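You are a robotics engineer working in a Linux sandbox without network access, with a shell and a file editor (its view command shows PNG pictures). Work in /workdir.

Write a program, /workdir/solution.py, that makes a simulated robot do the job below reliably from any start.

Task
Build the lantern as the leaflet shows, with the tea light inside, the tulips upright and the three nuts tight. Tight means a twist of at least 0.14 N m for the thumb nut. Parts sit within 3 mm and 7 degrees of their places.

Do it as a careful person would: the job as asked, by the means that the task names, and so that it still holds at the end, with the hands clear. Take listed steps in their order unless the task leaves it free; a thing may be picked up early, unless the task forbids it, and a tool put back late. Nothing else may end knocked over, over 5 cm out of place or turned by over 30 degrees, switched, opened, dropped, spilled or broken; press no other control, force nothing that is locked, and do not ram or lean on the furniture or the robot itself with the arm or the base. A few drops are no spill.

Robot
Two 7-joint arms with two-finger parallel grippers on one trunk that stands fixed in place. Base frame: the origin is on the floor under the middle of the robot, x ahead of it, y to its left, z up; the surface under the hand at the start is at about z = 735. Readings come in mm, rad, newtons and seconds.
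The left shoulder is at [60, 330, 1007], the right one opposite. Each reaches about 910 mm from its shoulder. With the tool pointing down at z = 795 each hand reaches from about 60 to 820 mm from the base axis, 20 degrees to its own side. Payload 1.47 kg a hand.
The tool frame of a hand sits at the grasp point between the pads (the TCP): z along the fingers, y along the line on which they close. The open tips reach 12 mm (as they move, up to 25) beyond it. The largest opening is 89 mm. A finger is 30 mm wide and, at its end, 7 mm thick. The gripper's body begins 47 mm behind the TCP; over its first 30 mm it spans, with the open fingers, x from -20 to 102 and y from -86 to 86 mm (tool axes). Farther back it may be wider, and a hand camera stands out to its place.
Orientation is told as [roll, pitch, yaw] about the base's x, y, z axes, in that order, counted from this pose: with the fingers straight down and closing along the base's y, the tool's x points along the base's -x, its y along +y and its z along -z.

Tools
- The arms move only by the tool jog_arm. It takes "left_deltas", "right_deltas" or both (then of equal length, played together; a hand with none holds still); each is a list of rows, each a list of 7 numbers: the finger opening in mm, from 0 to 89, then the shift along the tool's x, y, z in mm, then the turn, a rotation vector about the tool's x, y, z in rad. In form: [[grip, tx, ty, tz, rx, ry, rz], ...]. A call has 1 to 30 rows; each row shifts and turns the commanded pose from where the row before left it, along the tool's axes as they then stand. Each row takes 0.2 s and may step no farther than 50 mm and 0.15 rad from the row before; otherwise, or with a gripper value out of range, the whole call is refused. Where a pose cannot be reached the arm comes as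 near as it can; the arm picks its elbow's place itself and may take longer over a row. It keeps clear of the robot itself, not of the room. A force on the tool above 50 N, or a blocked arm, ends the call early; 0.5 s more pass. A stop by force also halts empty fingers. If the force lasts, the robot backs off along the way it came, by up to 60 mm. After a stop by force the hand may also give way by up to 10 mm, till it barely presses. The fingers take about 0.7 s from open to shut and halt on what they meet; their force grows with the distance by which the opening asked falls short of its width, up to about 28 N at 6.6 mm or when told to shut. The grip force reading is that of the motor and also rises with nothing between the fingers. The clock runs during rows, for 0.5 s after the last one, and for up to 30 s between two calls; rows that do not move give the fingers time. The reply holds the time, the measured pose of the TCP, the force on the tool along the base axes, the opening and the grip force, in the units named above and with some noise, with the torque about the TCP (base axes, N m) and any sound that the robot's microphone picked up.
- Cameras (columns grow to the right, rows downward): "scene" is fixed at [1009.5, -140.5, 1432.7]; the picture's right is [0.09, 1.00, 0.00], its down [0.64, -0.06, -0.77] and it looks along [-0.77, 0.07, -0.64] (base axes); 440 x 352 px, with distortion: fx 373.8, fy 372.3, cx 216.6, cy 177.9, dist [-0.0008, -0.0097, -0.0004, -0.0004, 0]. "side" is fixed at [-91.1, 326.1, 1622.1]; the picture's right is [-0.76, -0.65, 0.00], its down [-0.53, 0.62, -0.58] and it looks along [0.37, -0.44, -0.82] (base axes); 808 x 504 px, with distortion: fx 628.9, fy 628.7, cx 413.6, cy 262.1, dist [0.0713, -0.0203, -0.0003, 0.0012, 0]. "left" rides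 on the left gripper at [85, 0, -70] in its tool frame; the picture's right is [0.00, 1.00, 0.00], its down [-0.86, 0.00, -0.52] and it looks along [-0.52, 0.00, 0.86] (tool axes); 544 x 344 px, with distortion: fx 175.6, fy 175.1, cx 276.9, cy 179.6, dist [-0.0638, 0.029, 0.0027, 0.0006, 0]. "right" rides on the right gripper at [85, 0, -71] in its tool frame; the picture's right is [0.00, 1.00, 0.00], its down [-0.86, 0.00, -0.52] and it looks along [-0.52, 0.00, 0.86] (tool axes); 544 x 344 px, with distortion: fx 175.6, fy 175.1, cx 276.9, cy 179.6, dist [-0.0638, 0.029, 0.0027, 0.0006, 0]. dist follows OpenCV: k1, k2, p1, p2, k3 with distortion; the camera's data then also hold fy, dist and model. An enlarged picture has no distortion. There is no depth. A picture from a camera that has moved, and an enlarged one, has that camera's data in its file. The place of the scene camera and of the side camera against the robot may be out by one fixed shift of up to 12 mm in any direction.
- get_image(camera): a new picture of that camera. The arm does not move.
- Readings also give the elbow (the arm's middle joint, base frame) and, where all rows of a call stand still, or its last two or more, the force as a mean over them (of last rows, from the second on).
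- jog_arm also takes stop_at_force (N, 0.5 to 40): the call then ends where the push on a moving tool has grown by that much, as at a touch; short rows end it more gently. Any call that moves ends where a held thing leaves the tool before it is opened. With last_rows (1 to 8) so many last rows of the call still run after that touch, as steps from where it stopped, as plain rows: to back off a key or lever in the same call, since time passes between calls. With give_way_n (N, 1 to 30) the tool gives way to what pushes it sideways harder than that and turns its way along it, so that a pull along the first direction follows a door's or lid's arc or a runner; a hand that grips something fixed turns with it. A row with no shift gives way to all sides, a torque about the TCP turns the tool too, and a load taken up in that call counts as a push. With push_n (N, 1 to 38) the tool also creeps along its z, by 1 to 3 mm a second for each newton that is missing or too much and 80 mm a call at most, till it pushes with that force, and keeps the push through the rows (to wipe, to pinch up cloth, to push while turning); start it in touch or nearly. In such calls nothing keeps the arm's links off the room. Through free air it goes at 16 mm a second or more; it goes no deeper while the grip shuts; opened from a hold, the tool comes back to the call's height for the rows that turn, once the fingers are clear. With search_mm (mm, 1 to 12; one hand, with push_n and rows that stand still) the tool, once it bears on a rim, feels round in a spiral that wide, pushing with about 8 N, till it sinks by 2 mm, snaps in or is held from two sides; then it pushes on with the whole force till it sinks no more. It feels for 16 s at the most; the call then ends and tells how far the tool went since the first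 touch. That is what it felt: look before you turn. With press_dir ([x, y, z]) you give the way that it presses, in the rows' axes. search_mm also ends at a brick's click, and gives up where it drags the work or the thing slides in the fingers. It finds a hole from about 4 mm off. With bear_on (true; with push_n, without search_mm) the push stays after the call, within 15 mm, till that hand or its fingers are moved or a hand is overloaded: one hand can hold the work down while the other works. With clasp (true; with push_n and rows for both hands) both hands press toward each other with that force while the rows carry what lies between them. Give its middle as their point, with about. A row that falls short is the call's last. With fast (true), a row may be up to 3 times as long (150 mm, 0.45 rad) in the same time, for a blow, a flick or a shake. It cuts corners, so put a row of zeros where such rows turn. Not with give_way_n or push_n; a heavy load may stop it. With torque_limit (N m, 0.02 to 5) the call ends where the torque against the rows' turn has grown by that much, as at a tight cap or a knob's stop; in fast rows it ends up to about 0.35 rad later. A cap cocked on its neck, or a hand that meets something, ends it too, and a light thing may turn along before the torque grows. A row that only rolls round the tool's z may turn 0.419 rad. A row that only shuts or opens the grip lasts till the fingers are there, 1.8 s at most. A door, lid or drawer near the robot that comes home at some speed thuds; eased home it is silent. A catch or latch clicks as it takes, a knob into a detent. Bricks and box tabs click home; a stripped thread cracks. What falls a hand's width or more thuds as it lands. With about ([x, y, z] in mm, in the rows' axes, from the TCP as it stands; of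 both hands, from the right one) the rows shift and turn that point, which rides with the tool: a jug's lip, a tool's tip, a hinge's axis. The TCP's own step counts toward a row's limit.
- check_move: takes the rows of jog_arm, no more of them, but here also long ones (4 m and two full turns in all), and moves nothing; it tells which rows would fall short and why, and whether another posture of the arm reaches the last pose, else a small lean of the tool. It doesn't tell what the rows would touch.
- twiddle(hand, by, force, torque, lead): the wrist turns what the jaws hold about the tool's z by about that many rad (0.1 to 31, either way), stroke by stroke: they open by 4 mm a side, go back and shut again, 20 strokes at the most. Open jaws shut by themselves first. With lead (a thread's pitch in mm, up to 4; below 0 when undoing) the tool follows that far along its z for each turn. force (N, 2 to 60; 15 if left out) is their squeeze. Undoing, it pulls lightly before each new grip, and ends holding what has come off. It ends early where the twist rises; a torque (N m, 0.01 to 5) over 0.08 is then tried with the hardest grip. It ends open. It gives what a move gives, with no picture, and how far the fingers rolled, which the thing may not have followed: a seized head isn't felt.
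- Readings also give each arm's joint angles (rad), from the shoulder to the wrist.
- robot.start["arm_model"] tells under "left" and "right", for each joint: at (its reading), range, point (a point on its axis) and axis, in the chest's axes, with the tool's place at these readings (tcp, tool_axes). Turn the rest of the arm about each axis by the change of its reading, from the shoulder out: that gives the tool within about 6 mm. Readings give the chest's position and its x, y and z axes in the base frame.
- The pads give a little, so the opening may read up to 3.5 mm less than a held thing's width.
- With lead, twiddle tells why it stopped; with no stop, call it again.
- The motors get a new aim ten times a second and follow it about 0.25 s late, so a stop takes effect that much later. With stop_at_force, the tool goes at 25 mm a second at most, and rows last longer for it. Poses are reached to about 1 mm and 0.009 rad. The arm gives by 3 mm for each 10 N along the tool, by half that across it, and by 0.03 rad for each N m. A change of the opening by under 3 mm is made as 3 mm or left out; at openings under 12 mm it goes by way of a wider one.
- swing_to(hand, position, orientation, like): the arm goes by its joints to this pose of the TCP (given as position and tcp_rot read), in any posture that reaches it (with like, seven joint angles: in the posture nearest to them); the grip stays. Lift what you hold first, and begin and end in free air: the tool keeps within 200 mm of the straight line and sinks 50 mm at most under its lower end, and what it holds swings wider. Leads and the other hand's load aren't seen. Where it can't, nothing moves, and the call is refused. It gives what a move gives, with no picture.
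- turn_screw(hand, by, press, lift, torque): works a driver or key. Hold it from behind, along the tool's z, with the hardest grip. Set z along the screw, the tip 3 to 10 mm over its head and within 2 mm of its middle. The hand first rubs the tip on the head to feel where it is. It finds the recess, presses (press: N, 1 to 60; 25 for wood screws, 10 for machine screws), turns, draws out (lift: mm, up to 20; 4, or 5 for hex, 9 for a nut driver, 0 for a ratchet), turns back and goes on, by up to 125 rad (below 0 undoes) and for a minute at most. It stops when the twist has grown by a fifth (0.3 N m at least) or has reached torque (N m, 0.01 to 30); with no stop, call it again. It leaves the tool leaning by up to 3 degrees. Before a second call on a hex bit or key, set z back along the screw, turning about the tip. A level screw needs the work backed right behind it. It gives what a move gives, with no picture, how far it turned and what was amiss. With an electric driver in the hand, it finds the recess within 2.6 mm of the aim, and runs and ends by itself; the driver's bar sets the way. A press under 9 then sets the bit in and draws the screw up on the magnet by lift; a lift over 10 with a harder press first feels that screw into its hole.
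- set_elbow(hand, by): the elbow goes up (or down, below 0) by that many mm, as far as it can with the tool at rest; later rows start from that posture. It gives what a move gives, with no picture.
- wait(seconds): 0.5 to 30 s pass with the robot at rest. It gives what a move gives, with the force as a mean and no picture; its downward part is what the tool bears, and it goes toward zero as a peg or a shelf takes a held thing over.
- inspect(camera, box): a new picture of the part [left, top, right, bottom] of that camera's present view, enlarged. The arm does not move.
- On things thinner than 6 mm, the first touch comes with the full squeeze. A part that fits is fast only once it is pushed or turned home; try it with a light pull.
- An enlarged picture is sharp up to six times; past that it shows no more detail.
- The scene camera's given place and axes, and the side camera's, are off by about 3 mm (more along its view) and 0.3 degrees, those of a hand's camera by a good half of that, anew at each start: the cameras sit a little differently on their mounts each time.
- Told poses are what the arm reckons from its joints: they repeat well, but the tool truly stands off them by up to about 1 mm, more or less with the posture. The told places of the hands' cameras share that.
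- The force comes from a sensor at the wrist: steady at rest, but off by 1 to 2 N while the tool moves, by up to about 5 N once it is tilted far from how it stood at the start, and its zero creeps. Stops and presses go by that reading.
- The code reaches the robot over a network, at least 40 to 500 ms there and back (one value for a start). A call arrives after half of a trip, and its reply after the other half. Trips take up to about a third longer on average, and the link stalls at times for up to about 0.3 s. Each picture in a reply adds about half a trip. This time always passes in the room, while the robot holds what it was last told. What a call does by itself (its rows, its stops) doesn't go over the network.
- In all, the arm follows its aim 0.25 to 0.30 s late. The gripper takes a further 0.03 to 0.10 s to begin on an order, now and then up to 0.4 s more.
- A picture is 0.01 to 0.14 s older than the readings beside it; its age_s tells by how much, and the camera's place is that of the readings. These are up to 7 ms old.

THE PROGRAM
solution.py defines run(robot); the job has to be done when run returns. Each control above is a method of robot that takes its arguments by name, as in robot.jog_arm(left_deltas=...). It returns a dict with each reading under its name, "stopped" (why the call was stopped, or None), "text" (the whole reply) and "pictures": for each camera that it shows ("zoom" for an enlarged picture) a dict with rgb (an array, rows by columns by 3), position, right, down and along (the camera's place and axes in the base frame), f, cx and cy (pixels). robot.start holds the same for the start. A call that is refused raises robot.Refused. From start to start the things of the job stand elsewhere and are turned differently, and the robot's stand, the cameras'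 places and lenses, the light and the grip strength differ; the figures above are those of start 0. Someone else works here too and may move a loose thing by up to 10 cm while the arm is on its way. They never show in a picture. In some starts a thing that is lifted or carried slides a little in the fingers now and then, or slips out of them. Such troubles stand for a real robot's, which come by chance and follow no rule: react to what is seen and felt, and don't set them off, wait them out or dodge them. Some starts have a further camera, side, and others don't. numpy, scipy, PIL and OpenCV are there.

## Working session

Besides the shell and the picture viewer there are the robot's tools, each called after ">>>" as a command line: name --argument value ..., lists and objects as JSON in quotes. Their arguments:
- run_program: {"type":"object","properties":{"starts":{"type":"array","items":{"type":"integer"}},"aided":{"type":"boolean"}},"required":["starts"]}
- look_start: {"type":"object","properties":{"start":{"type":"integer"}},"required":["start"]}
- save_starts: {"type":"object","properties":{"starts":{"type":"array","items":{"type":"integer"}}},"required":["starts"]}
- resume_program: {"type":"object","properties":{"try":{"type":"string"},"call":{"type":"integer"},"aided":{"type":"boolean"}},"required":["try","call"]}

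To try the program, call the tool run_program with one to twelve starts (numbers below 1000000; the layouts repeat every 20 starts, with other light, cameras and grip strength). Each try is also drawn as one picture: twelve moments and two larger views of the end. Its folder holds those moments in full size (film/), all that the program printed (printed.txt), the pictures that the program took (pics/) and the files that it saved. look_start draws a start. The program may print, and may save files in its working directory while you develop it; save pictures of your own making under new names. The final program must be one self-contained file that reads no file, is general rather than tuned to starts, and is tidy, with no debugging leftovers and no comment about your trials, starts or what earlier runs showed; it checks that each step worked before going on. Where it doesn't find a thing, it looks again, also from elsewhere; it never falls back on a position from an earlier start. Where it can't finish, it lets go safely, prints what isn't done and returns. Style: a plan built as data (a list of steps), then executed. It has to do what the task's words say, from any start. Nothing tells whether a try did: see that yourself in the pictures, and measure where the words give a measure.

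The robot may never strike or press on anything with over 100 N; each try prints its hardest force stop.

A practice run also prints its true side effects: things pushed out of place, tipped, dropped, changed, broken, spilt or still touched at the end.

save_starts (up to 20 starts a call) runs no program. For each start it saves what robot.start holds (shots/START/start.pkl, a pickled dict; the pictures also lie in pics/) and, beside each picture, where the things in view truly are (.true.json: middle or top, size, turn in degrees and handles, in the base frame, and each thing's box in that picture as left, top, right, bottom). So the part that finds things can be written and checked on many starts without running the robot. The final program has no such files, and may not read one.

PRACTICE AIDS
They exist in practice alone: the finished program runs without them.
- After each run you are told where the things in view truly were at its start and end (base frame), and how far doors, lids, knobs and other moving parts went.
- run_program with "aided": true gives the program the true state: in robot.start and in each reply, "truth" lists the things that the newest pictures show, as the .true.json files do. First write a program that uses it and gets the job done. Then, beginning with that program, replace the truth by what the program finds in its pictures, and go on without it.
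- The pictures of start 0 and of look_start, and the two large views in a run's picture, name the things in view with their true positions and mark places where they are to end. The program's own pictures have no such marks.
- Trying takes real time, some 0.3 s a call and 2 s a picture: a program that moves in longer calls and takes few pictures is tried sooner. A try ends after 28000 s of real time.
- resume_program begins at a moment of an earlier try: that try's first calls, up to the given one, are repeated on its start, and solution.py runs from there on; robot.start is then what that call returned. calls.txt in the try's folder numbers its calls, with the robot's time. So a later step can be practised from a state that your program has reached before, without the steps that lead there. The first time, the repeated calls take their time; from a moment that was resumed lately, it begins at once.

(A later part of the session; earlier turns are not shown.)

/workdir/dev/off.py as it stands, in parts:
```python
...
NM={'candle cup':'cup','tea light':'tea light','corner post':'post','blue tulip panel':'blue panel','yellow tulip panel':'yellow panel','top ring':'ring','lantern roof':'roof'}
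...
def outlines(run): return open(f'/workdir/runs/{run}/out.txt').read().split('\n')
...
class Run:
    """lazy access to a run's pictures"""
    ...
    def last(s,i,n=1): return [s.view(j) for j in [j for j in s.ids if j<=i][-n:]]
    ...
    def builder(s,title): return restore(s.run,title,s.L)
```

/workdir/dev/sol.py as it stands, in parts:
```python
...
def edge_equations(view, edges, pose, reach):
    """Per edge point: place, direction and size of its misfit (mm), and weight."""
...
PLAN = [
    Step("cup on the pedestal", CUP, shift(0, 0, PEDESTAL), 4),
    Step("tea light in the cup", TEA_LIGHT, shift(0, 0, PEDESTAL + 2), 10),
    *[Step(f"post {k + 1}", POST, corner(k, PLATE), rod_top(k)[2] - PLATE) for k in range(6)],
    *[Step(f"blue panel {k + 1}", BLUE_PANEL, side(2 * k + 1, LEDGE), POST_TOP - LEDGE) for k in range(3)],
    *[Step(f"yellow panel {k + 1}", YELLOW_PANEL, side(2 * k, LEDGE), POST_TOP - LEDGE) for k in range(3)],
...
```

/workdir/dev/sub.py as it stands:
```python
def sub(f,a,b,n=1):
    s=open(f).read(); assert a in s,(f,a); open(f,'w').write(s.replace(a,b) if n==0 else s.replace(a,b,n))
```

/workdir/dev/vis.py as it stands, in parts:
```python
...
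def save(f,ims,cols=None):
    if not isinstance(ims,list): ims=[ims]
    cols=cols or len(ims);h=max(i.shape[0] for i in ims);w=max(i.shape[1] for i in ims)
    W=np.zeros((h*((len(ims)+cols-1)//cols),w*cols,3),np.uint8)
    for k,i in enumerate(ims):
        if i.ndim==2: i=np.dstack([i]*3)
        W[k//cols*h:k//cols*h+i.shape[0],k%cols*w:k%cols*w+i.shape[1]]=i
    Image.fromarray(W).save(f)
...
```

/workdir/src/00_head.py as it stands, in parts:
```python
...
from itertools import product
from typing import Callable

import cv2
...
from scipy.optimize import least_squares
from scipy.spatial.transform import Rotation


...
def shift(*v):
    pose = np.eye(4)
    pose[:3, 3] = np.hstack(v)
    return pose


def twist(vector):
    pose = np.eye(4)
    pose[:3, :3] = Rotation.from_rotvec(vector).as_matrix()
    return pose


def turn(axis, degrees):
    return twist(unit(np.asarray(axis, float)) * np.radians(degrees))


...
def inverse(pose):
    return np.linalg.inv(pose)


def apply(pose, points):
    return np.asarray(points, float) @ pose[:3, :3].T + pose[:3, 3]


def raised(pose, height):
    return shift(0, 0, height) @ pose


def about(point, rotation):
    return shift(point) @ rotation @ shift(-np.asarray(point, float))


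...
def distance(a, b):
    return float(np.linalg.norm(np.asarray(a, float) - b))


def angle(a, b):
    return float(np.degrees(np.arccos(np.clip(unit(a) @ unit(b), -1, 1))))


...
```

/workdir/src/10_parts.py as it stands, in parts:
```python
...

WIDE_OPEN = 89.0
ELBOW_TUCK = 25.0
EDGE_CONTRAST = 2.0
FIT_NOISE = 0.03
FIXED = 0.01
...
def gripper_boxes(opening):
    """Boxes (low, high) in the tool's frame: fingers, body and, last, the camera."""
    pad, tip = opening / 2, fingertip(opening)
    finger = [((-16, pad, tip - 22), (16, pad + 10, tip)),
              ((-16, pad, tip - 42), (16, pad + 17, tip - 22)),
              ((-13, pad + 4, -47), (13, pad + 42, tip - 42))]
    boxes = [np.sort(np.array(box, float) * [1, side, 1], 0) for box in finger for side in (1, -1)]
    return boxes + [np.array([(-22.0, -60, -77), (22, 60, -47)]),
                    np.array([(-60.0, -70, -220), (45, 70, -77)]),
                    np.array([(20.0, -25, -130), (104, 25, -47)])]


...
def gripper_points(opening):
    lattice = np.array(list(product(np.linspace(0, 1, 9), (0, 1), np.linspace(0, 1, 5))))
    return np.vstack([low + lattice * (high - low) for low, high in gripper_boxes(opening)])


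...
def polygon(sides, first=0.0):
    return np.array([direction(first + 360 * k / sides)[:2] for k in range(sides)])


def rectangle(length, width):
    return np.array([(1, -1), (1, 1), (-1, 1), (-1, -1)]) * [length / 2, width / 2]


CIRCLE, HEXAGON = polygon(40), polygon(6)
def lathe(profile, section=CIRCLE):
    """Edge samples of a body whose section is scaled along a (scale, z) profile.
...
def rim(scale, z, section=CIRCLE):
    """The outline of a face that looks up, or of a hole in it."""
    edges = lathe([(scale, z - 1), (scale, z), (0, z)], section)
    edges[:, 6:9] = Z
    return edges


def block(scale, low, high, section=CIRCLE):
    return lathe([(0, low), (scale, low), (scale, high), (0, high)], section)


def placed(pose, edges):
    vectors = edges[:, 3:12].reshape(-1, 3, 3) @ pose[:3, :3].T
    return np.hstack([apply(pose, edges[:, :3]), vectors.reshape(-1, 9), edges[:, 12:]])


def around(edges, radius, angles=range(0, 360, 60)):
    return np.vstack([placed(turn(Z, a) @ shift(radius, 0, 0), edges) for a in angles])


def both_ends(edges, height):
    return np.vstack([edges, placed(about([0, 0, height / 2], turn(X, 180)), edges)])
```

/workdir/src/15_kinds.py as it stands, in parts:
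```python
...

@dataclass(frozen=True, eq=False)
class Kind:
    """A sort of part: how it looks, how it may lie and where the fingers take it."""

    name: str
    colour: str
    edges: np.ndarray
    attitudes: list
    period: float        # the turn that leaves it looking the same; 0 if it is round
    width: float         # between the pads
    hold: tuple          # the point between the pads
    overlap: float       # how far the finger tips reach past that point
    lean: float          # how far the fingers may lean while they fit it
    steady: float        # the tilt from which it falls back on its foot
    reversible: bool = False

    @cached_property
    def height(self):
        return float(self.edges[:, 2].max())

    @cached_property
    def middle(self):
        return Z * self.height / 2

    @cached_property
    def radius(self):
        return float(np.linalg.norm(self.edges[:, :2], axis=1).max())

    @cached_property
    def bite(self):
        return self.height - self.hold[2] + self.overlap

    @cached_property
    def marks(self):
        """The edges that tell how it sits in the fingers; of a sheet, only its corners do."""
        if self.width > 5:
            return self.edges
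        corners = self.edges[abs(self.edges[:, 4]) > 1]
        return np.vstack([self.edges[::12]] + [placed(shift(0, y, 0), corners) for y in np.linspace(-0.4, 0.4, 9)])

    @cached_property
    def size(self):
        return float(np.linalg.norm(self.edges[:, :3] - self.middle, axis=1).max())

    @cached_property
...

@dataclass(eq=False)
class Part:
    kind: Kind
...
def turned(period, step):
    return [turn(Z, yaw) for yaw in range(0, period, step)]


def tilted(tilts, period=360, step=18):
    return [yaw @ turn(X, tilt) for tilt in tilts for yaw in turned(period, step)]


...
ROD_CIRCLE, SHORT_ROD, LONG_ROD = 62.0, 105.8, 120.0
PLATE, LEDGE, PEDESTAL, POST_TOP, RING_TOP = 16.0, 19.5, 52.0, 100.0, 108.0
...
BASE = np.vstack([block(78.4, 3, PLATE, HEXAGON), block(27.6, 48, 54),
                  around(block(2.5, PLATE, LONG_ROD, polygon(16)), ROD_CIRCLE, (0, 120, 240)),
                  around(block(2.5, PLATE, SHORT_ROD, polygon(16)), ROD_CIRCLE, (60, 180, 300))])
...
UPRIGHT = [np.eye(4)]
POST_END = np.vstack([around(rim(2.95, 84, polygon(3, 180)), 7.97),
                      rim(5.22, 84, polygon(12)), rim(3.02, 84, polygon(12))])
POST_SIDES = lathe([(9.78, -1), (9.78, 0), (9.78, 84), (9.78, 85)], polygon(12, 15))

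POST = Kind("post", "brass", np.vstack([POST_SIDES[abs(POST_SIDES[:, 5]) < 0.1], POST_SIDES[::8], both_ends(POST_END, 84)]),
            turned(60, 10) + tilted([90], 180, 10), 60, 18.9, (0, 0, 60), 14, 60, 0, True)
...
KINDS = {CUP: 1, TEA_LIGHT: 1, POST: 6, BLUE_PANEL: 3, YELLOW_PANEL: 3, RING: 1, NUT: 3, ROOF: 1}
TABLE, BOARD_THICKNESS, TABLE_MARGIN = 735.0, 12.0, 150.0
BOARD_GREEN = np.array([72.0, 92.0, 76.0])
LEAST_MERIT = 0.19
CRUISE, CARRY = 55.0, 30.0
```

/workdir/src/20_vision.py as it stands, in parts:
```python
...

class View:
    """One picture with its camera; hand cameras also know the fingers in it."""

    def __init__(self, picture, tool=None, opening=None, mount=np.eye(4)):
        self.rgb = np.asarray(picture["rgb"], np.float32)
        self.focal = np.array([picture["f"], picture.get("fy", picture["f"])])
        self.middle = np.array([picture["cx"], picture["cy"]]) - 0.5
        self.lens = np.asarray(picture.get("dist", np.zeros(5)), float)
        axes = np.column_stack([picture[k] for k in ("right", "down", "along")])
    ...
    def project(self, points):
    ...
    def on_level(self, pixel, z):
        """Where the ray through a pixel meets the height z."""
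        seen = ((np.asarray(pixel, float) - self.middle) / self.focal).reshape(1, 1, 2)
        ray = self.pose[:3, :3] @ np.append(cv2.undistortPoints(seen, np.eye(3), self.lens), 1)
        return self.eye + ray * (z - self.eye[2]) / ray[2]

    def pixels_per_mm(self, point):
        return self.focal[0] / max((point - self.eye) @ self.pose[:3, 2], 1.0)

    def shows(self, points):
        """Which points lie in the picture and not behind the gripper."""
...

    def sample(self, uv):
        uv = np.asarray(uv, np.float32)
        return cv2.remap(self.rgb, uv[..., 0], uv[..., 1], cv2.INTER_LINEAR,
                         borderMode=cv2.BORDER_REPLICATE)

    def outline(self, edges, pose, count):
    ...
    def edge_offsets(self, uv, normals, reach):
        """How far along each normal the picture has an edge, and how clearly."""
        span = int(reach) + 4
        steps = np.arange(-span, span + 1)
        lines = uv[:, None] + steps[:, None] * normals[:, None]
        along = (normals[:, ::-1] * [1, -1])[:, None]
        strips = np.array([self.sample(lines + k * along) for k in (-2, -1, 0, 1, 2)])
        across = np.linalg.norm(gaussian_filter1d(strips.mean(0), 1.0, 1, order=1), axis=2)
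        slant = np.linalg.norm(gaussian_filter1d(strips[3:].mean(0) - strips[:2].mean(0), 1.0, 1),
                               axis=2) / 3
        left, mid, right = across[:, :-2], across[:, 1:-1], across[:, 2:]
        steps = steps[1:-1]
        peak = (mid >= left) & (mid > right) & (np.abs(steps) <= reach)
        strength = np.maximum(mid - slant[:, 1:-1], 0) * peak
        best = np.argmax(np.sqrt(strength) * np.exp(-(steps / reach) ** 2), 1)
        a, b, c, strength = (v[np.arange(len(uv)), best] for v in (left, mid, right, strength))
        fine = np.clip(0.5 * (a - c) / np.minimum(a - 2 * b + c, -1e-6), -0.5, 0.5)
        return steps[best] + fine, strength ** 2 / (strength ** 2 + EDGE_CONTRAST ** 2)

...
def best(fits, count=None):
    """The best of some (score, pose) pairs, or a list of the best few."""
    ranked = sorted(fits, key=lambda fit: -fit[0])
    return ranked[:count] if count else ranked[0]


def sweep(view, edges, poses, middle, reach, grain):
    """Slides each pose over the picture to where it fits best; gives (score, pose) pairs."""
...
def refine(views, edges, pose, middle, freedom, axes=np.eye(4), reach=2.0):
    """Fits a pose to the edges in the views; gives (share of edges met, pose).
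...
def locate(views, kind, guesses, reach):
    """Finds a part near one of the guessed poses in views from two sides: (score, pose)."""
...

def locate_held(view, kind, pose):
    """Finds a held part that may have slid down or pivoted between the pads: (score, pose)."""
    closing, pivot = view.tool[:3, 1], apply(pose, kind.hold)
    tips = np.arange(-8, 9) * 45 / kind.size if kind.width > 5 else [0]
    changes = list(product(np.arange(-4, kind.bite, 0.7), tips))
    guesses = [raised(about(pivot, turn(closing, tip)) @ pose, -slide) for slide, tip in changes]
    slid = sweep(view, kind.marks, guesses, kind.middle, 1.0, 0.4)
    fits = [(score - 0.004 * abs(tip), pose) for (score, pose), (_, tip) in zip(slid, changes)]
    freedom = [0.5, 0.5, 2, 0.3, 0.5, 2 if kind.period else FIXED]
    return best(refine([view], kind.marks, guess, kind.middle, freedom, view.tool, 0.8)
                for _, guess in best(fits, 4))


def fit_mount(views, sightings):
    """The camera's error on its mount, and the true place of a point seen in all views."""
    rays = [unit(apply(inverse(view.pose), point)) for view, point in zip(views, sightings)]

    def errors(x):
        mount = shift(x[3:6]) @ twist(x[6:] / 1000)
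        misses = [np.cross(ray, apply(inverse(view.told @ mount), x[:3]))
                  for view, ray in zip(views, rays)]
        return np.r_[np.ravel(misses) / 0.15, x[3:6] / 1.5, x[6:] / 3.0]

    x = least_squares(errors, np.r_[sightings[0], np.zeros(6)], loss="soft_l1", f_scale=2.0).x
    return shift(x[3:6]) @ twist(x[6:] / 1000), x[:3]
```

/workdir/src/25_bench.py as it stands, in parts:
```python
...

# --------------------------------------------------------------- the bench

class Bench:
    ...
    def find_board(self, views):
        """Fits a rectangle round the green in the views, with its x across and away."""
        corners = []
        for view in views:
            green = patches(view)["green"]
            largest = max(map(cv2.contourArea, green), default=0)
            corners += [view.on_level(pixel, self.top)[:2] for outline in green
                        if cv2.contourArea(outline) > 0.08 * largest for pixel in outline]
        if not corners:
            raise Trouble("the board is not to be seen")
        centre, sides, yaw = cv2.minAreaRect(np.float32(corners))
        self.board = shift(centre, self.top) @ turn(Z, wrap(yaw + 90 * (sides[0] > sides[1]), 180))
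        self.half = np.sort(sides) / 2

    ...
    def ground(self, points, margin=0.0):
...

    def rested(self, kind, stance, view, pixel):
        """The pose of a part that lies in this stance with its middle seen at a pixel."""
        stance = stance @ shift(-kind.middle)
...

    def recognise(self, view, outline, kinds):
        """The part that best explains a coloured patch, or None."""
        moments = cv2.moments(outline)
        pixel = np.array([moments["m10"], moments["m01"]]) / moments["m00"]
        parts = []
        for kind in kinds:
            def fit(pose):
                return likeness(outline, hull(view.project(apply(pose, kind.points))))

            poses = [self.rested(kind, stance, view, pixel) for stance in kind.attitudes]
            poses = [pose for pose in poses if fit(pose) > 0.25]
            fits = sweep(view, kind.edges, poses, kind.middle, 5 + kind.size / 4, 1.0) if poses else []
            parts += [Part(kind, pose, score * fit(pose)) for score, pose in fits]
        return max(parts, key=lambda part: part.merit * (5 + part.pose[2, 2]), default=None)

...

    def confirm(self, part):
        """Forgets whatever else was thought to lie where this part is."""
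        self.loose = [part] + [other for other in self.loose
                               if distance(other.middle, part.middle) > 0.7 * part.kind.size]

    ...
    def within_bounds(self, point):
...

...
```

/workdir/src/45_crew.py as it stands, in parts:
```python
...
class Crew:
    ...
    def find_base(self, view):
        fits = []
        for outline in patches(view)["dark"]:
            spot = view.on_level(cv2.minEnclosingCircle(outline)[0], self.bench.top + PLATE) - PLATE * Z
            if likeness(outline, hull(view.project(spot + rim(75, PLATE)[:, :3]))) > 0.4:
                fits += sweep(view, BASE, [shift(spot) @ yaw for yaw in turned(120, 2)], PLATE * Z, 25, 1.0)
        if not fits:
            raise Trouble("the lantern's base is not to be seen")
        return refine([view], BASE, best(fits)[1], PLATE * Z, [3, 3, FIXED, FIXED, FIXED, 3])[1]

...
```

```bash
cd /workdir && cp -r src /tmp/src_014 && cat > /tmp/e.py <<'E'
from sub import sub
# ---- gripper
f='src/10_parts.py'
sub(f,'''    finger = [((-16, pad, tip - 22), (16, pad + 10, tip)),
''','''    finger = [((-PAD, pad, tip - 6), (PAD, pad + 7, tip)),
              ((-16, pad, tip - 22), (16, pad + 10, tip - 6)),
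''')
sub(f,'WIDE_OPEN = 89.0\n','WIDE_OPEN = 89.0\nPAD = 15.0\n')
sub(f,'''    lattice = np.array(list(product(np.linspace(0, 1, 9), (0, 1), np.linspace(0, 1, 5))))''','''    lattice = np.array(list(product(np.linspace(0, 1, 9), (0, 1), np.linspace(0, 1, 4))))''')
# ---- kinds
s=open('src/15_kinds.py').read()
a=s.index('@dataclass(frozen=True, eq=False)');b=s.index('@dataclass(eq=False)\nclass Part')
s=s[:a]+'''@dataclass(frozen=True, eq=False)
class Hold:
    """A place to pinch a part: the pads close on the frame's origin, along its y."""

    frame: np.ndarray
    width: float
    overlap: float           # how far the finger tips reach past the origin
    leans: tuple = (0,)      # how the fingers may lean, in degrees, while they fit the part
    short: tuple = (0,)      # how far above its seat the part may be left to slide home


@dataclass(frozen=True, eq=False)
class Kind:
    """A sort of part: how it looks, how it may lie and where the fingers take it."""

    name: str
    colour: str
    edges: np.ndarray
    attitudes: list
    holds: list
    period: float = 0        # the turn that leaves it looking the same; 0 if it is round
    steady: float = 0        # the tilt from which it falls back on its foot
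    reversible: bool = False
    sheet: bool = False
    holder: np.ndarray = None

    @cached_property
    def height(self):
        return float(self.edges[:, 2].max())

    @cached_property
    def middle(self):
        return Z * self.height / 2

    @cached_property
    def radius(self):
        return float(np.linalg.norm(self.edges[:, :2], axis=1).max())

    @cached_property
    def size(self):
        return float(np.linalg.norm(self.edges[:, :3] - self.middle, axis=1).max())

    @cached_property
    def bite(self):
        """How far it can slide in the usual hold before it is lost."""
        return self.height - self.holds[0].frame[2, 3] + self.holds[0].overlap

    @cached_property
    def points(self):
        return self.edges[::1 + len(self.edges) // 150, :3]

    @cached_property
    def body(self):
        """Points spread through what shows the part's colour."""
        shell = self.edges[:, :3] if self.colour != "white" else block(19, 18, 19)[:, :3]
        low, high = shell.min(0), shell.max(0)
        points = low + Halton(3, scramble=False).random(600) * (high - low)
        return points[Delaunay(shell).find_simplex(points) >= 0][:80]

    @cached_property
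    def marks(self):
        """The edges that tell how far it has slid; a sheet is seen edge on, so its corners do."""
        if not self.sheet:
            return self.edges
        corners = self.edges[abs(self.edges[:, 4]) > 1]
        spread = [placed(shift(0, y, 0), corners) for y in np.linspace(-0.4, 0.4, 9)]
        return np.vstack([self.edges[::12], *spread])


'''+s[b:]
a=s.index('POST = Kind(');b=s.index('KINDS = ')
s=s[:a]+'''POST_EDGES = np.vstack([POST_SIDES[abs(POST_SIDES[:, 5]) < 0.1], POST_SIDES[::8],
                        both_ends(POST_END, 84)])

POST = Kind(
    "post", "brass", POST_EDGES, turned(60, 10) + tilted([90], 180, 10),
    [Hold(shift(0, 0, z) @ turn(Z, yaw), 18.9, 14, (0, 15, 30, 45, 60) if z > 50 else ())
     for z, yaw in [(60, 30), (72, 30), (66, 0), (42, 30), (42, 0)]],
    period=60, steady=3, reversible=True, holder=block(2.6, 0, 15, polygon(4)))
BLUE_PANEL = Kind(
    "blue panel", "blue", block(1, 0, 79, rectangle(51, 2)), turned(180, 10) + tilted([90], 180, 10),
    [Hold(shift(0, 0, 55), 2, 12, (0, 15)),
     Hold(shift(0, 0, 62) @ turn(Z, 90), 51, 4, (30, 45, 60), (44, 50, 56, 62)),
     *[Hold(shift(0, 0, z) @ turn(Z, 90), 51, 4, ()) for z in (40, 17)],
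     *[Hold(shift(x, 0, 39.5) @ turn(X, 90), 79, 4, ()) for x in (0, 18)],
     *[Hold(shift(x, 0, z), 2, 5, ()) for x, z in [(0, 72), (18, 40), (0, 7), (18, 72), (18, 7)]]],
    period=180, sheet=True, holder=block(1, 0, 13.5, rectangle(62, 13)))
YELLOW_PANEL = replace(BLUE_PANEL, name="yellow panel", colour="brass")
CUP = Kind(
    "cup", "brass",
    lathe([(0, 0), (21.8, 0), (22.9, 1.1), (22.9, 12), (21.1, 12), (20.1, 10.5), (20.1, 0)]),
    UPRIGHT + tilted([12, 22, 32]) + [turn(X, 180)], [Hold(shift(0, 0, 8), 45.8, 4)], steady=45)
TEA_LIGHT = Kind(
    "tea light", "white", np.vstack([rim(19.1, 19.2, polygon(120)), block(19.1, 0, 19.2)[::7]]),
    UPRIGHT + tilted([25]), [Hold(shift(0, 0, 14), 38, 2.5)], steady=45)
RING = Kind(
    "ring", "dark",
    np.vstack([lathe([(43.8, 0), (76.1, 0), (76.1, 8), (43.8, 8), (43.8, 0), (76.1, 0)], HEXAGON),
               both_ends(around(rim(3.05, 8), ROD_CIRCLE), 8)]),
    turned(60, 3), [Hold(shift(0, 52, 5) @ face, 28, 3.5) for face in turned(360, 180)],
    period=60, steady=45, reversible=True)
NUT = Kind(
    "nut", "brass", np.vstack([block(10.1, 0, 12), both_ends(rim(2.7, 12), 12)]),
    UPRIGHT + tilted([30, 60], 360, 30) + tilted([90], 180, 10),
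    [Hold(shift(0, 0, 6), 20, 3), Hold(shift(0, 0, 6) @ turn(X, 90), 12, 3, ())],
    steady=35, reversible=True)
ROOF = Kind(
    "roof", "blue", np.vstack([rim(47.1, 8.5), rim(15.1, 48.2), block(36, 0, 6)[:120:20]]),
    UPRIGHT + tilted([8, 16]), [Hold(shift(0, 0, 47), 30, 10, (0, 15))], steady=30)

'''+s[b:]
open('src/15_kinds.py','w').write(s)
sub('src/00_head.py','from scipy.spatial.transform import Rotation\n','from scipy.spatial import Delaunay\nfrom scipy.spatial.transform import Rotation\nfrom scipy.stats.qmc import Halton\n')
sub('src/00_head.py','from typing import Callable\n','')
sub('src/15_kinds.py','LEAST_MERIT = 0.19\n','')
# ---- vision
f='src/20_vision.py'
sub(f,'''    def sample(self, uv):
        uv = np.asarray(uv, np.float32)
        return cv2.remap(self.rgb, uv[..., 0], uv[..., 1], cv2.INTER_LINEAR,
                         borderMode=cv2.BORDER_REPLICATE)
''','''    @cached_property
    def masks(self):
        """Where the picture has each colour; the board's green tells the light."""
        def shades(rgb):
            return cv2.split(cv2.cvtColor(np.float32(rgb / 255), cv2.COLOR_RGB2HSV))

        smooth = cv2.GaussianBlur(self.rgb, (0, 0), 0.8)
        hue, depth, light = shades(smooth)
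        green = (abs(hue - 135) < 50) & (abs(depth - 0.26) < 0.14) & (light > 0.1)
        if green.mean() > 0.05:
            hue, depth, light = shades(smooth * BOARD_GREEN / np.median(smooth[green], 0))
        even = cv2.morphologyEx(light, cv2.MORPH_GRADIENT, np.ones((3, 3))) < 0.08
        masks = {
            "green": (abs(hue - 135) < 35) & (depth > 0.12) & (light > 0.15),
            "brass": (abs(hue - 66) < 29) & (depth > 0.3) | (abs(hue - 30) < 15) & (depth > 0.6),
            "blue": (abs(hue - 222) < 28) & (depth > 0.3) & (light > 0.12),
            "white": cv2.dilate(np.uint8((depth < 0.2) & (light > 0.55) & even), np.ones((2, 2))),
            "dark": ((abs(hue - 135) > 50) | (depth < 0.08)) & (depth < 0.35) & (light < 0.45)}
        return {colour: cv2.medianBlur(np.uint8(mask), 3 if colour == "white" else 5)
                for colour, mask in masks.items()}
''')
sub(f,'self.sample(lines + k * along)','sample(self.rgb, lines + k * along)')
sub(f,'''class View:''','''def sample(image, uv):
    uv = np.asarray(uv, np.float32)
    return cv2.remap(image, uv[..., 0], uv[..., 1], cv2.INTER_LINEAR,
                     borderMode=cv2.BORDER_REPLICATE)


def hull(points):
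    return cv2.convexHull(np.float32(points).reshape(-1, 2))[:, 0]


def patches(mask):
    """The outlines of a mask's patches, leaving out holes and specks."""
    contours, _ = cv2.findContours(np.uint8(mask), cv2.RETR_LIST, cv2.CHAIN_APPROX_SIMPLE)
    return [contour for contour in contours if cv2.contourArea(contour, oriented=True) < -25]


def likeness(a, b):
    """The share that the convex hulls of two sets of pixels have in common."""
    a, b = hull(a), hull(b)
    common = max(cv2.intersectConvexConvex(a, b)[0], 0.0)
    return common / max(cv2.contourArea(a) + cv2.contourArea(b) - common, 1.0)


class View:''')
s=open(f).read();a=s.index('def locate_held');b=s.index('def fit_mount')
s=s[:a]+'''def locate_held(view, kind, pose, hold):
    """Finds a held part that may have slid down or sagged between the pads: (score, pose)."""
    pivot = (pose @ hold.frame)[:3, 3]
    x, y, _ = (apply(pose, kind.middle) - pivot) @ view.tool[:3, :3]
    sag = 30 if abs(x) > 6 else 8 if abs(y) > 6 else 0
    axis = 0 if abs(y) > 6 else 1
    edges = kind.marks if hold is kind.holds[0] else kind.edges
    slides = np.arange(-4, kind.height - hold.frame[2, 3] + hold.overlap, 0.7)
    guesses = [raised(about(pivot, turn(view.tool[:3, axis], tip)) @ pose, -slide)
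               for slide, tip in product(slides, np.arange(-sag, sag + 0.1, 1.0))]
    freedom = [0.5, 0.5, 2, 0.3, 0.3, 2 if kind.period else FIXED]
    freedom[3 + axis] += sag / 10
    return best(refine([view], edges, guess, kind.middle, freedom, view.tool, 0.8)
                for _, guess in best(sweep(view, edges, guesses, kind.middle, 1.2, 0.4), 4))


def cover(views, wants, kind, seeds):
    """The pose in which a part covers most of the wanted pixels, found by trial and error."""
    chance, count = np.random.default_rng(0), 1500
    spots, turns = chance.choice(seeds, count), Rotation.random(count, chance)
    for step in np.geomspace(0.4, 0.02, 16):
        spots = spots + chance.normal(0, 0.6 * step * kind.size, (count, 3))
        turns = Rotation.from_rotvec(chance.normal(0, step, (count, 3))) * turns
        points = (kind.body - kind.middle) @ turns.inv().as_matrix() + spots[:, None]
        scores = np.minimum(points[..., 2].min(1) - TABLE, 0) * 10
        for view, want in zip(views, wants):
            uv = view.project(points)
            spread = (uv - uv.mean(1, keepdims=True)) / view.pixels_per_mm(seeds[0])
            area = np.sqrt(abs(np.linalg.det(spread.swapaxes(1, 2) @ spread))) / uv.shape[1]
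            scores += area * sample(want, uv).mean(1)
        fittest = np.repeat(np.argsort(-scores)[:count // 6], 6)
        spots, turns = spots[fittest], turns[fittest]
    return shift(spots[0]) @ twist(turns[0].as_rotvec()) @ shift(-kind.middle)


def tulip_up(views, kind, pose):
    """A panel's pose, turned so that the green leaves are at its foot."""
    def green(pose):
        leaves = apply(pose, list(product((-11, -9, -7, 7, 9, 11), [0], range(18, 29, 2))))
        rgb = np.vstack([sample(view.rgb, view.project(leaves[None]))[0] for view in views]) + 5
        return np.mean(np.maximum(rgb[:, 1] / rgb[:, [0, 2]].max(1), 1))

    return max(pose, pose @ about(kind.middle, turn(Y, 180)), key=green)


'''+s[b:]
open(f,'w').write(s)
s=open('src/25_bench.py').read()
s=s[s.index('# --------------------------------------------------------------- the bench'):]
a=s.index('    def recognise(');b=s.index('    def confirm(')
s=s[:a]+'''    def wanted(self, view, colour, known):
        """Per pixel: 1 for the colour where no known part explains it, -1 for bare ground."""
        have = cv2.drawContours(np.zeros_like(view.masks[colour]), patches(view.masks[colour]),
                                -1, 1, cv2.FILLED) | view.masks[colour]
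        hidden, explained = np.zeros_like(have), np.zeros_like(have)
        shapes = [(part.kind.colour, part.points) for part in known]
        for shade, points in shapes + [("dark", apply(self.lantern, BASE[BASE[:, 2] < 20, :3]))]:
            outline = np.int32(hull(np.clip(view.project(points), -5000, 5000)))
            for layer in [hidden] + [explained] * (shade == colour):
                cv2.polylines(cv2.fillConvexPoly(layer, outline, 1), [outline], True, 1, 4)
        want = np.where(have, 1.0 - explained, hidden - 1.0)
        return np.float32(np.pad(want[1:-1, 1:-1], 1))

    def recognise(self, view, outline, kind):
        """The poses in which a part that lies as usual would make this patch of colour."""
        pixel = np.array(cv2.minAreaRect(outline)[0])
        fits = []
        for upright in (True, False):
            poses = [self.rested(kind, stance, view, pixel) for stance in kind.attitudes
                     if (stance[2, 2] > 0.999) == upright]
            poses = [pose for pose in poses
                     if likeness(outline, view.project(apply(pose, kind.body))) > 0.25]
            if poses:
                fits += best(sweep(view, kind.edges, poses, kind.middle, 5 + kind.size / 4, 1.0), 1)
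        return [pose for _, pose in fits]

    def search(self, views, view, outline, kind):
        """The pose in which a part that lies anyhow would make this patch of colour."""
        pixel = cv2.minAreaRect(outline)[0]
        seeds = [view.on_level(pixel, self.top + height) for height in range(0, 130, 10)]
        views = [other for other in views if other.shows(seeds[2])]
        if not views or cv2.contourArea(outline) < 0.06 * (kind.size * view.pixels_per_mm(seeds[2])) ** 2:
            return []
        wants = [self.wanted(other, kind.colour, self.loose + self.fitted) for other in views]
        return [locate(views, kind, [cover(views, wants, kind, seeds)], 6)[1]]

    def judge(self, views, kind, pose):
        """A supposed part, with how well its edges and its colour show in all the views."""
        views = [view for view in views if view.shows(apply(pose, kind.body)).mean() > 0.7]
        freedom = [3, 3, 1, 1, 1, 3 if kind.period else FIXED]
        score, pose = refine(views, kind.edges, pose, kind.middle, freedom, reach=3.0)
        shares = [sample(self.wanted(view, kind.colour, self.fitted),
                         view.project(apply(pose, kind.body)[None])) for view in views]
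        shown = np.sum(np.maximum(shares, 0)) / (np.sum(np.abs(shares)) + 10)
        return Part(kind, pose, score * shown ** 2)

    def is_new(self, views, part):
        """Whether a part shows where no known one does, and has room there."""
        body = apply(part.pose, part.kind.body)
        fresh = [sample(self.wanted(view, part.kind.colour, self.loose + self.fitted),
                        view.project(body[None])).mean() for view in views]
        taken = [other.kind.contains(apply(inverse(other.pose), part.middle))
                 for other in self.loose + self.fitted if other.kind is not RING]
        return max(fresh) > 0.3 and not any(taken) and self.within_bounds(part.middle)

    def take_stock(self, views):
        """Finds the loose parts in the views: the plain ones first, fallen ones last."""
        supposed, self.loose = [self.judge(views, part.kind, part.pose) for part in self.loose], []
        for least, fallen in [(0.3, False), (0.22, False), (0.16, False), (0.1, True)]:
            for view, kind in product(views, filter(self.lacks, KINDS)):
                for outline in patches(self.wanted(view, kind.colour, self.loose + self.fitted) > 0):
                    if self.within_bounds(view.on_level(cv2.minAreaRect(outline)[0], self.top + 15)):
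                        poses = (self.search(views, view, outline, kind) if fallen
                                 else self.recognise(view, outline, kind))
                        supposed += [self.judge(views, kind, pose) for pose in poses]
            for part in sorted(supposed, key=lambda part: -part.merit):
                if part.merit > least and self.lacks(part.kind) and self.is_new(views, part):
                    self.loose.append(part)
        return supposed

    def lacks(self, kind):
        return sum(part.kind is kind for part in self.loose + self.fitted) < KINDS[kind]

'''+s[b:]
s=s.replace('''green = patches(view)["green"]''','''green = [hull(outline) for outline in patches(view.masks["green"])]''')
open('src/25_bench.py','w').write(s)
sub('src/15_kinds.py','''    @cached_property
    def marks(self):''','''    def contains(self, point):
        """Whether a point of its own frame lies in it or within 5 mm of it."""
        faces = ConvexHull(self.points).equations
        return bool(np.all(faces[:, :3] @ point + faces[:, 3] < 5))

    @cached_property
    def marks(self):''')
sub('src/00_head.py','import Delaunay','import ConvexHull, Delaunay')
sub('src/45_crew.py','''patches(view)["dark"]''','''patches(view.masks["dark"])''')
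sub('src/45_crew.py','''hull(view.project(spot + rim(75, PLATE)[:, :3]))''','''view.project(spot + rim(75, PLATE)[:, :3])''')
E
dev/py /tmp/e.py; dev/build.sh dev/rec.py; cat > dev/stock.py <<'E'
from off import *
def events(R):
    ev=[];title=PLAN[0].title;prev=0
    for l in outlines(R.run):
        if ' == ' in l: title=' '.join(l.split()[2:-1])
        if ' stock ' in l: ev.append((title,[j for j in R.ids if prev+1<j<=int(l.split()[0])]))
        if l and 'REFUSED' not in l: prev=int(l.split()[0])
    return ev
def test(R,title,ids,show=False):
    b=R.builder(title).bench;b.loose=[];V=[R.view(i) for i in ids];t0=time.time();sup=b.take_stock(V)
    T={(t['name'],tuple(t['centre']),t['tilt']) for i in ids for t in R.L[i][2].get('truth',[])}
    ok=[];bad=[]
    for p in b.loose+b.fitted:
        m=[t for t in T if NM.get(t[0])==p.kind.name and distance(t[1],p.middle)<9]
        T-=set(m)
        if p in b.fitted: continue
        if m: ok.append(f'{p.kind.name[:2]}{p.merit*100:.0f}')
        else: bad.append(f'{p.kind.name} {p.merit:.2f} {p.middle.round()} {angle(p.pose[:3,2],Z):.0f}')
    print(R.run,ids[-1],title,len(ids),'views',round(time.time()-t0),'s',' '.join(ok),'\n  extra',bad,*(['\n  missed',T] if T else []))
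    if show: print('  rejected',[f'{p.kind.name[:3]} {p.merit:.2f} {p.middle.round()}' for p in sorted(sup,key=lambda p:-p.merit) if all(q.kind is not p.kind or distance(p.middle,q.middle)>12 for q in b.loose)][:4])
    return b,V
if __name__=='__main__':
  for run in sys.argv[1:]:
    run,*k=run.split(':');R=Run(run);ev=events(R)
    for j in k or [0]: test(R,*ev[int(j)],True)
E
dev/py dev/stock.py 014_start{0,1,4,7,10,17}
```

```text
014_start0 125 cup on the pedestal 7 views 72 s ro63 ri55 cu44 te42 po39 po37 ye37 po34 po34 ye33 po33 po30 ye24 bl16 bl10 
  extra ['nut 0.65 [ 355. -218.  752.] 2', 'nut 0.58 [ 297. -240.  752.] 1', 'nut 0.27 [ 221. -474.  741.] 1'] 
  missed {('blue tulip panel', (456.0, 198.0, 786.0), 2)}
  rejected ['nut 0.30 [ 235. -183.  756.]', 'nut 0.23 [ 230. -185.  756.]', 'nut 0.22 [ 230. -188.  756.]', 'nut 0.21 [ 235. -191.  758.]']
014_start1 126 cup on the pedestal 7 views 60 s ro71 ri57 te47 po43 po42 po41 po41 ye39 po39 cu38 ye37 po36 ye29 bl18 bl12 
  extra ['nut 0.65 [ 315. -263.  754.] 2', 'nut 0.57 [ 378. -322.  741.] 1', 'nut 0.56 [ 437. -334.  741.] 1'] 
  missed {('blue tulip panel', (391.0, 428.0, 786.0), 2)}
  rejected ['nut 0.20 [385. 276. 755.]', 'nut 0.19 [384. 279. 753.]', 'nut 0.19 [384. 280. 752.]', 'nut 0.18 [471. 278. 754.]']
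014_start4 107 cup on the pedestal 3 views 18 s ro65 ri65 po56 po52 po51 po48 cu47 te44 po41 po40 ye39 ye38 bl29 ye28 bl18 
  extra ['nut 0.40 [ 363. -137.  745.] 92', 'nut 0.35 [ 361. -300.  746.] 92', 'nut 0.26 [ 509. -371.  744.] 90', 'blue panel 0.27 [533. 384. 782.] 111'] 
  missed {('blue tulip panel', (541.0, 378.0, 786.0), 2)}
  rejected ['roo 0.32 [ 603. -335.  777.]', 'nut 0.20 [450. 385. 757.]', 'nut 0.17 [520. 321. 757.]', 'blu 0.17 [544. 377. 786.]']
014_start7 106 cup on the pedestal 3 views 21 s ro70 ri58 te44 ye41 po40 cu40 po38 po36 ye35 po34 po33 po32 ye31 bl16 
  extra ['nut 0.56 [ 406. -343.  753.] 0', 'nut 0.47 [ 542. -438.  742.] 1', 'blue panel 0.24 [528. 336. 775.] 110', 'nut 0.13 [ 560. -313.  897.] 162'] 
  missed {('blue tulip panel', (606.0, 248.0, 786.0), 2), ('blue tulip panel', (541.0, 328.0, 786.0), 2)}
  rejected ['nut 0.21 [ 560. -338.  757.]', 'nut 0.21 [ 560. -338.  757.]', 'nut 0.21 [ 560. -338.  757.]', 'nut 0.20 [ 369. -154.  755.]']
014_start10 106 cup on the pedestal 3 views 27 s ri53 te45 cu44 po42 po40 po37 po36 po35 ye32 po31 ye34 ye29 ro19 bl14 
  extra ['nut 0.67 [ 481. -377.  754.] 4', 'nut 0.51 [ 652. -356.  753.] 1', 'nut 0.24 [ 447. -505.  742.] 4', 'blue panel 0.21 [522. 289. 763.] 140', 'blue panel 0.17 [625. 198. 845.] 31'] 
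  missed {('blue tulip panel', (541.0, 278.0, 786.0), 2), ('blue tulip panel', (606.0, 198.0, 786.0), 2)}
  rejected ['nut 0.20 [ 385. -279.  754.]', 'nut 0.20 [ 385. -279.  754.]', 'nut 0.18 [ 438. -497.  746.]', 'nut 0.18 [ 438. -497.  746.]']
014_start17 107 cup on the pedestal 3 views 25 s te49 cu45 ri40 po39 po38 po37 po36 ye36 po33 po31 ye29 ye25 bl17 bl14 
  extra ['nut 0.65 [ 412. -150.  753.] 0', 'nut 0.55 [ 439. -328.  741.] 2', 'nut 0.24 [305. -96. 746.] 63', 'blue panel 0.14 [ 376. -289.  794.] 95'] 
  missed {('lantern roof', (351.0, -317.0, 769.0), 16), ('blue tulip panel', (556.0, 348.0, 786.0), 2)}
  rejected ['roo 0.17 [ 351. -318.  766.]', 'roo 0.17 [ 351. -318.  766.]', 'roo 0.17 [ 351. -318.  766.]', 'nut 0.15 [340.  43. 757.]']
```

```bash
cd /workdir && cat > /tmp/a.py <<'E'
from stock import *
rows=[]
for s in (17,10):
    R=Run(f'014_start{s}');title,ids=events(R)[0];b=R.builder(title).bench;V=[R.view(i) for i in ids];row=[]
    for v in V:
        im=gam(v.rgb,.7)[:340].copy()
        for c,col in(('blue',(0,255,255)),('brass',(255,0,0))):
            cv2.drawContours(im,patches(b.wanted(v,c,[])>0),-1,col,1)
        row.append(im)
    rows.append(np.hstack(row))
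    for p in b.loose:
        k=p.kind
        if k in(BLUE_PANEL,ROOF,YELLOW_PANEL):
            vs=[v for v in V if v.shows(apply(p.pose,k.body)).mean()>.7]
            sc,q=refine(vs,k.edges,p.pose,k.middle,[3,3,1,1,1,3],reach=3.0)
            print(k.name,p.middle.round(),round(sc,2),np.array([edge_equations(v,k.edges,q,.5)[3].sum() for v in vs]),np.array([sample(b.wanted(v,k.colour,[]),v.project(apply(q,k.body)[None])).mean() for v in vs]))
save('/tmp/m.png',np.vstack(rows))
E
dev/py /tmp/a.py
```

```text
yellow panel [473. 347. 785.] 0.46 [0.51 0.41] [0.65 0.22]
yellow panel [577. 428. 785.] 0.62 [0.62] [0.7]
blue panel [388. 347. 785.] 0.49 [0.65 0.35] [ 0.33 -0.75]
blue panel [494. 426. 785.] 0.51 [0.51] [0.27]
yellow panel [409. 427. 785.] 0.57 [0.57] [0.61]
blue panel [558. 347. 785.] 0.56 [0.56] [0.1]
roof [ 349. -318.  763.] 0.74 [0.74] [0.15]
blue panel [436. 198. 786.] 0.48 [0.58 0.38] [ 0.28 -0.78]
yellow panel [628. 278. 786.] 0.55 [0.56] [0.7]
yellow panel [526. 198. 786.] 0.41 [0.47 0.38] [0.58 0.45]
yellow panel [457. 278. 786.] 0.57 [0.57] [0.58]
blue panel [544. 277. 786.] 0.51 [0.51] [0.18]
blue panel [609. 198. 786.] 0.52 [0.52] [-0.22]
roof [ 453. -479.  761.] 0.65 [0.65] [0.22]
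```

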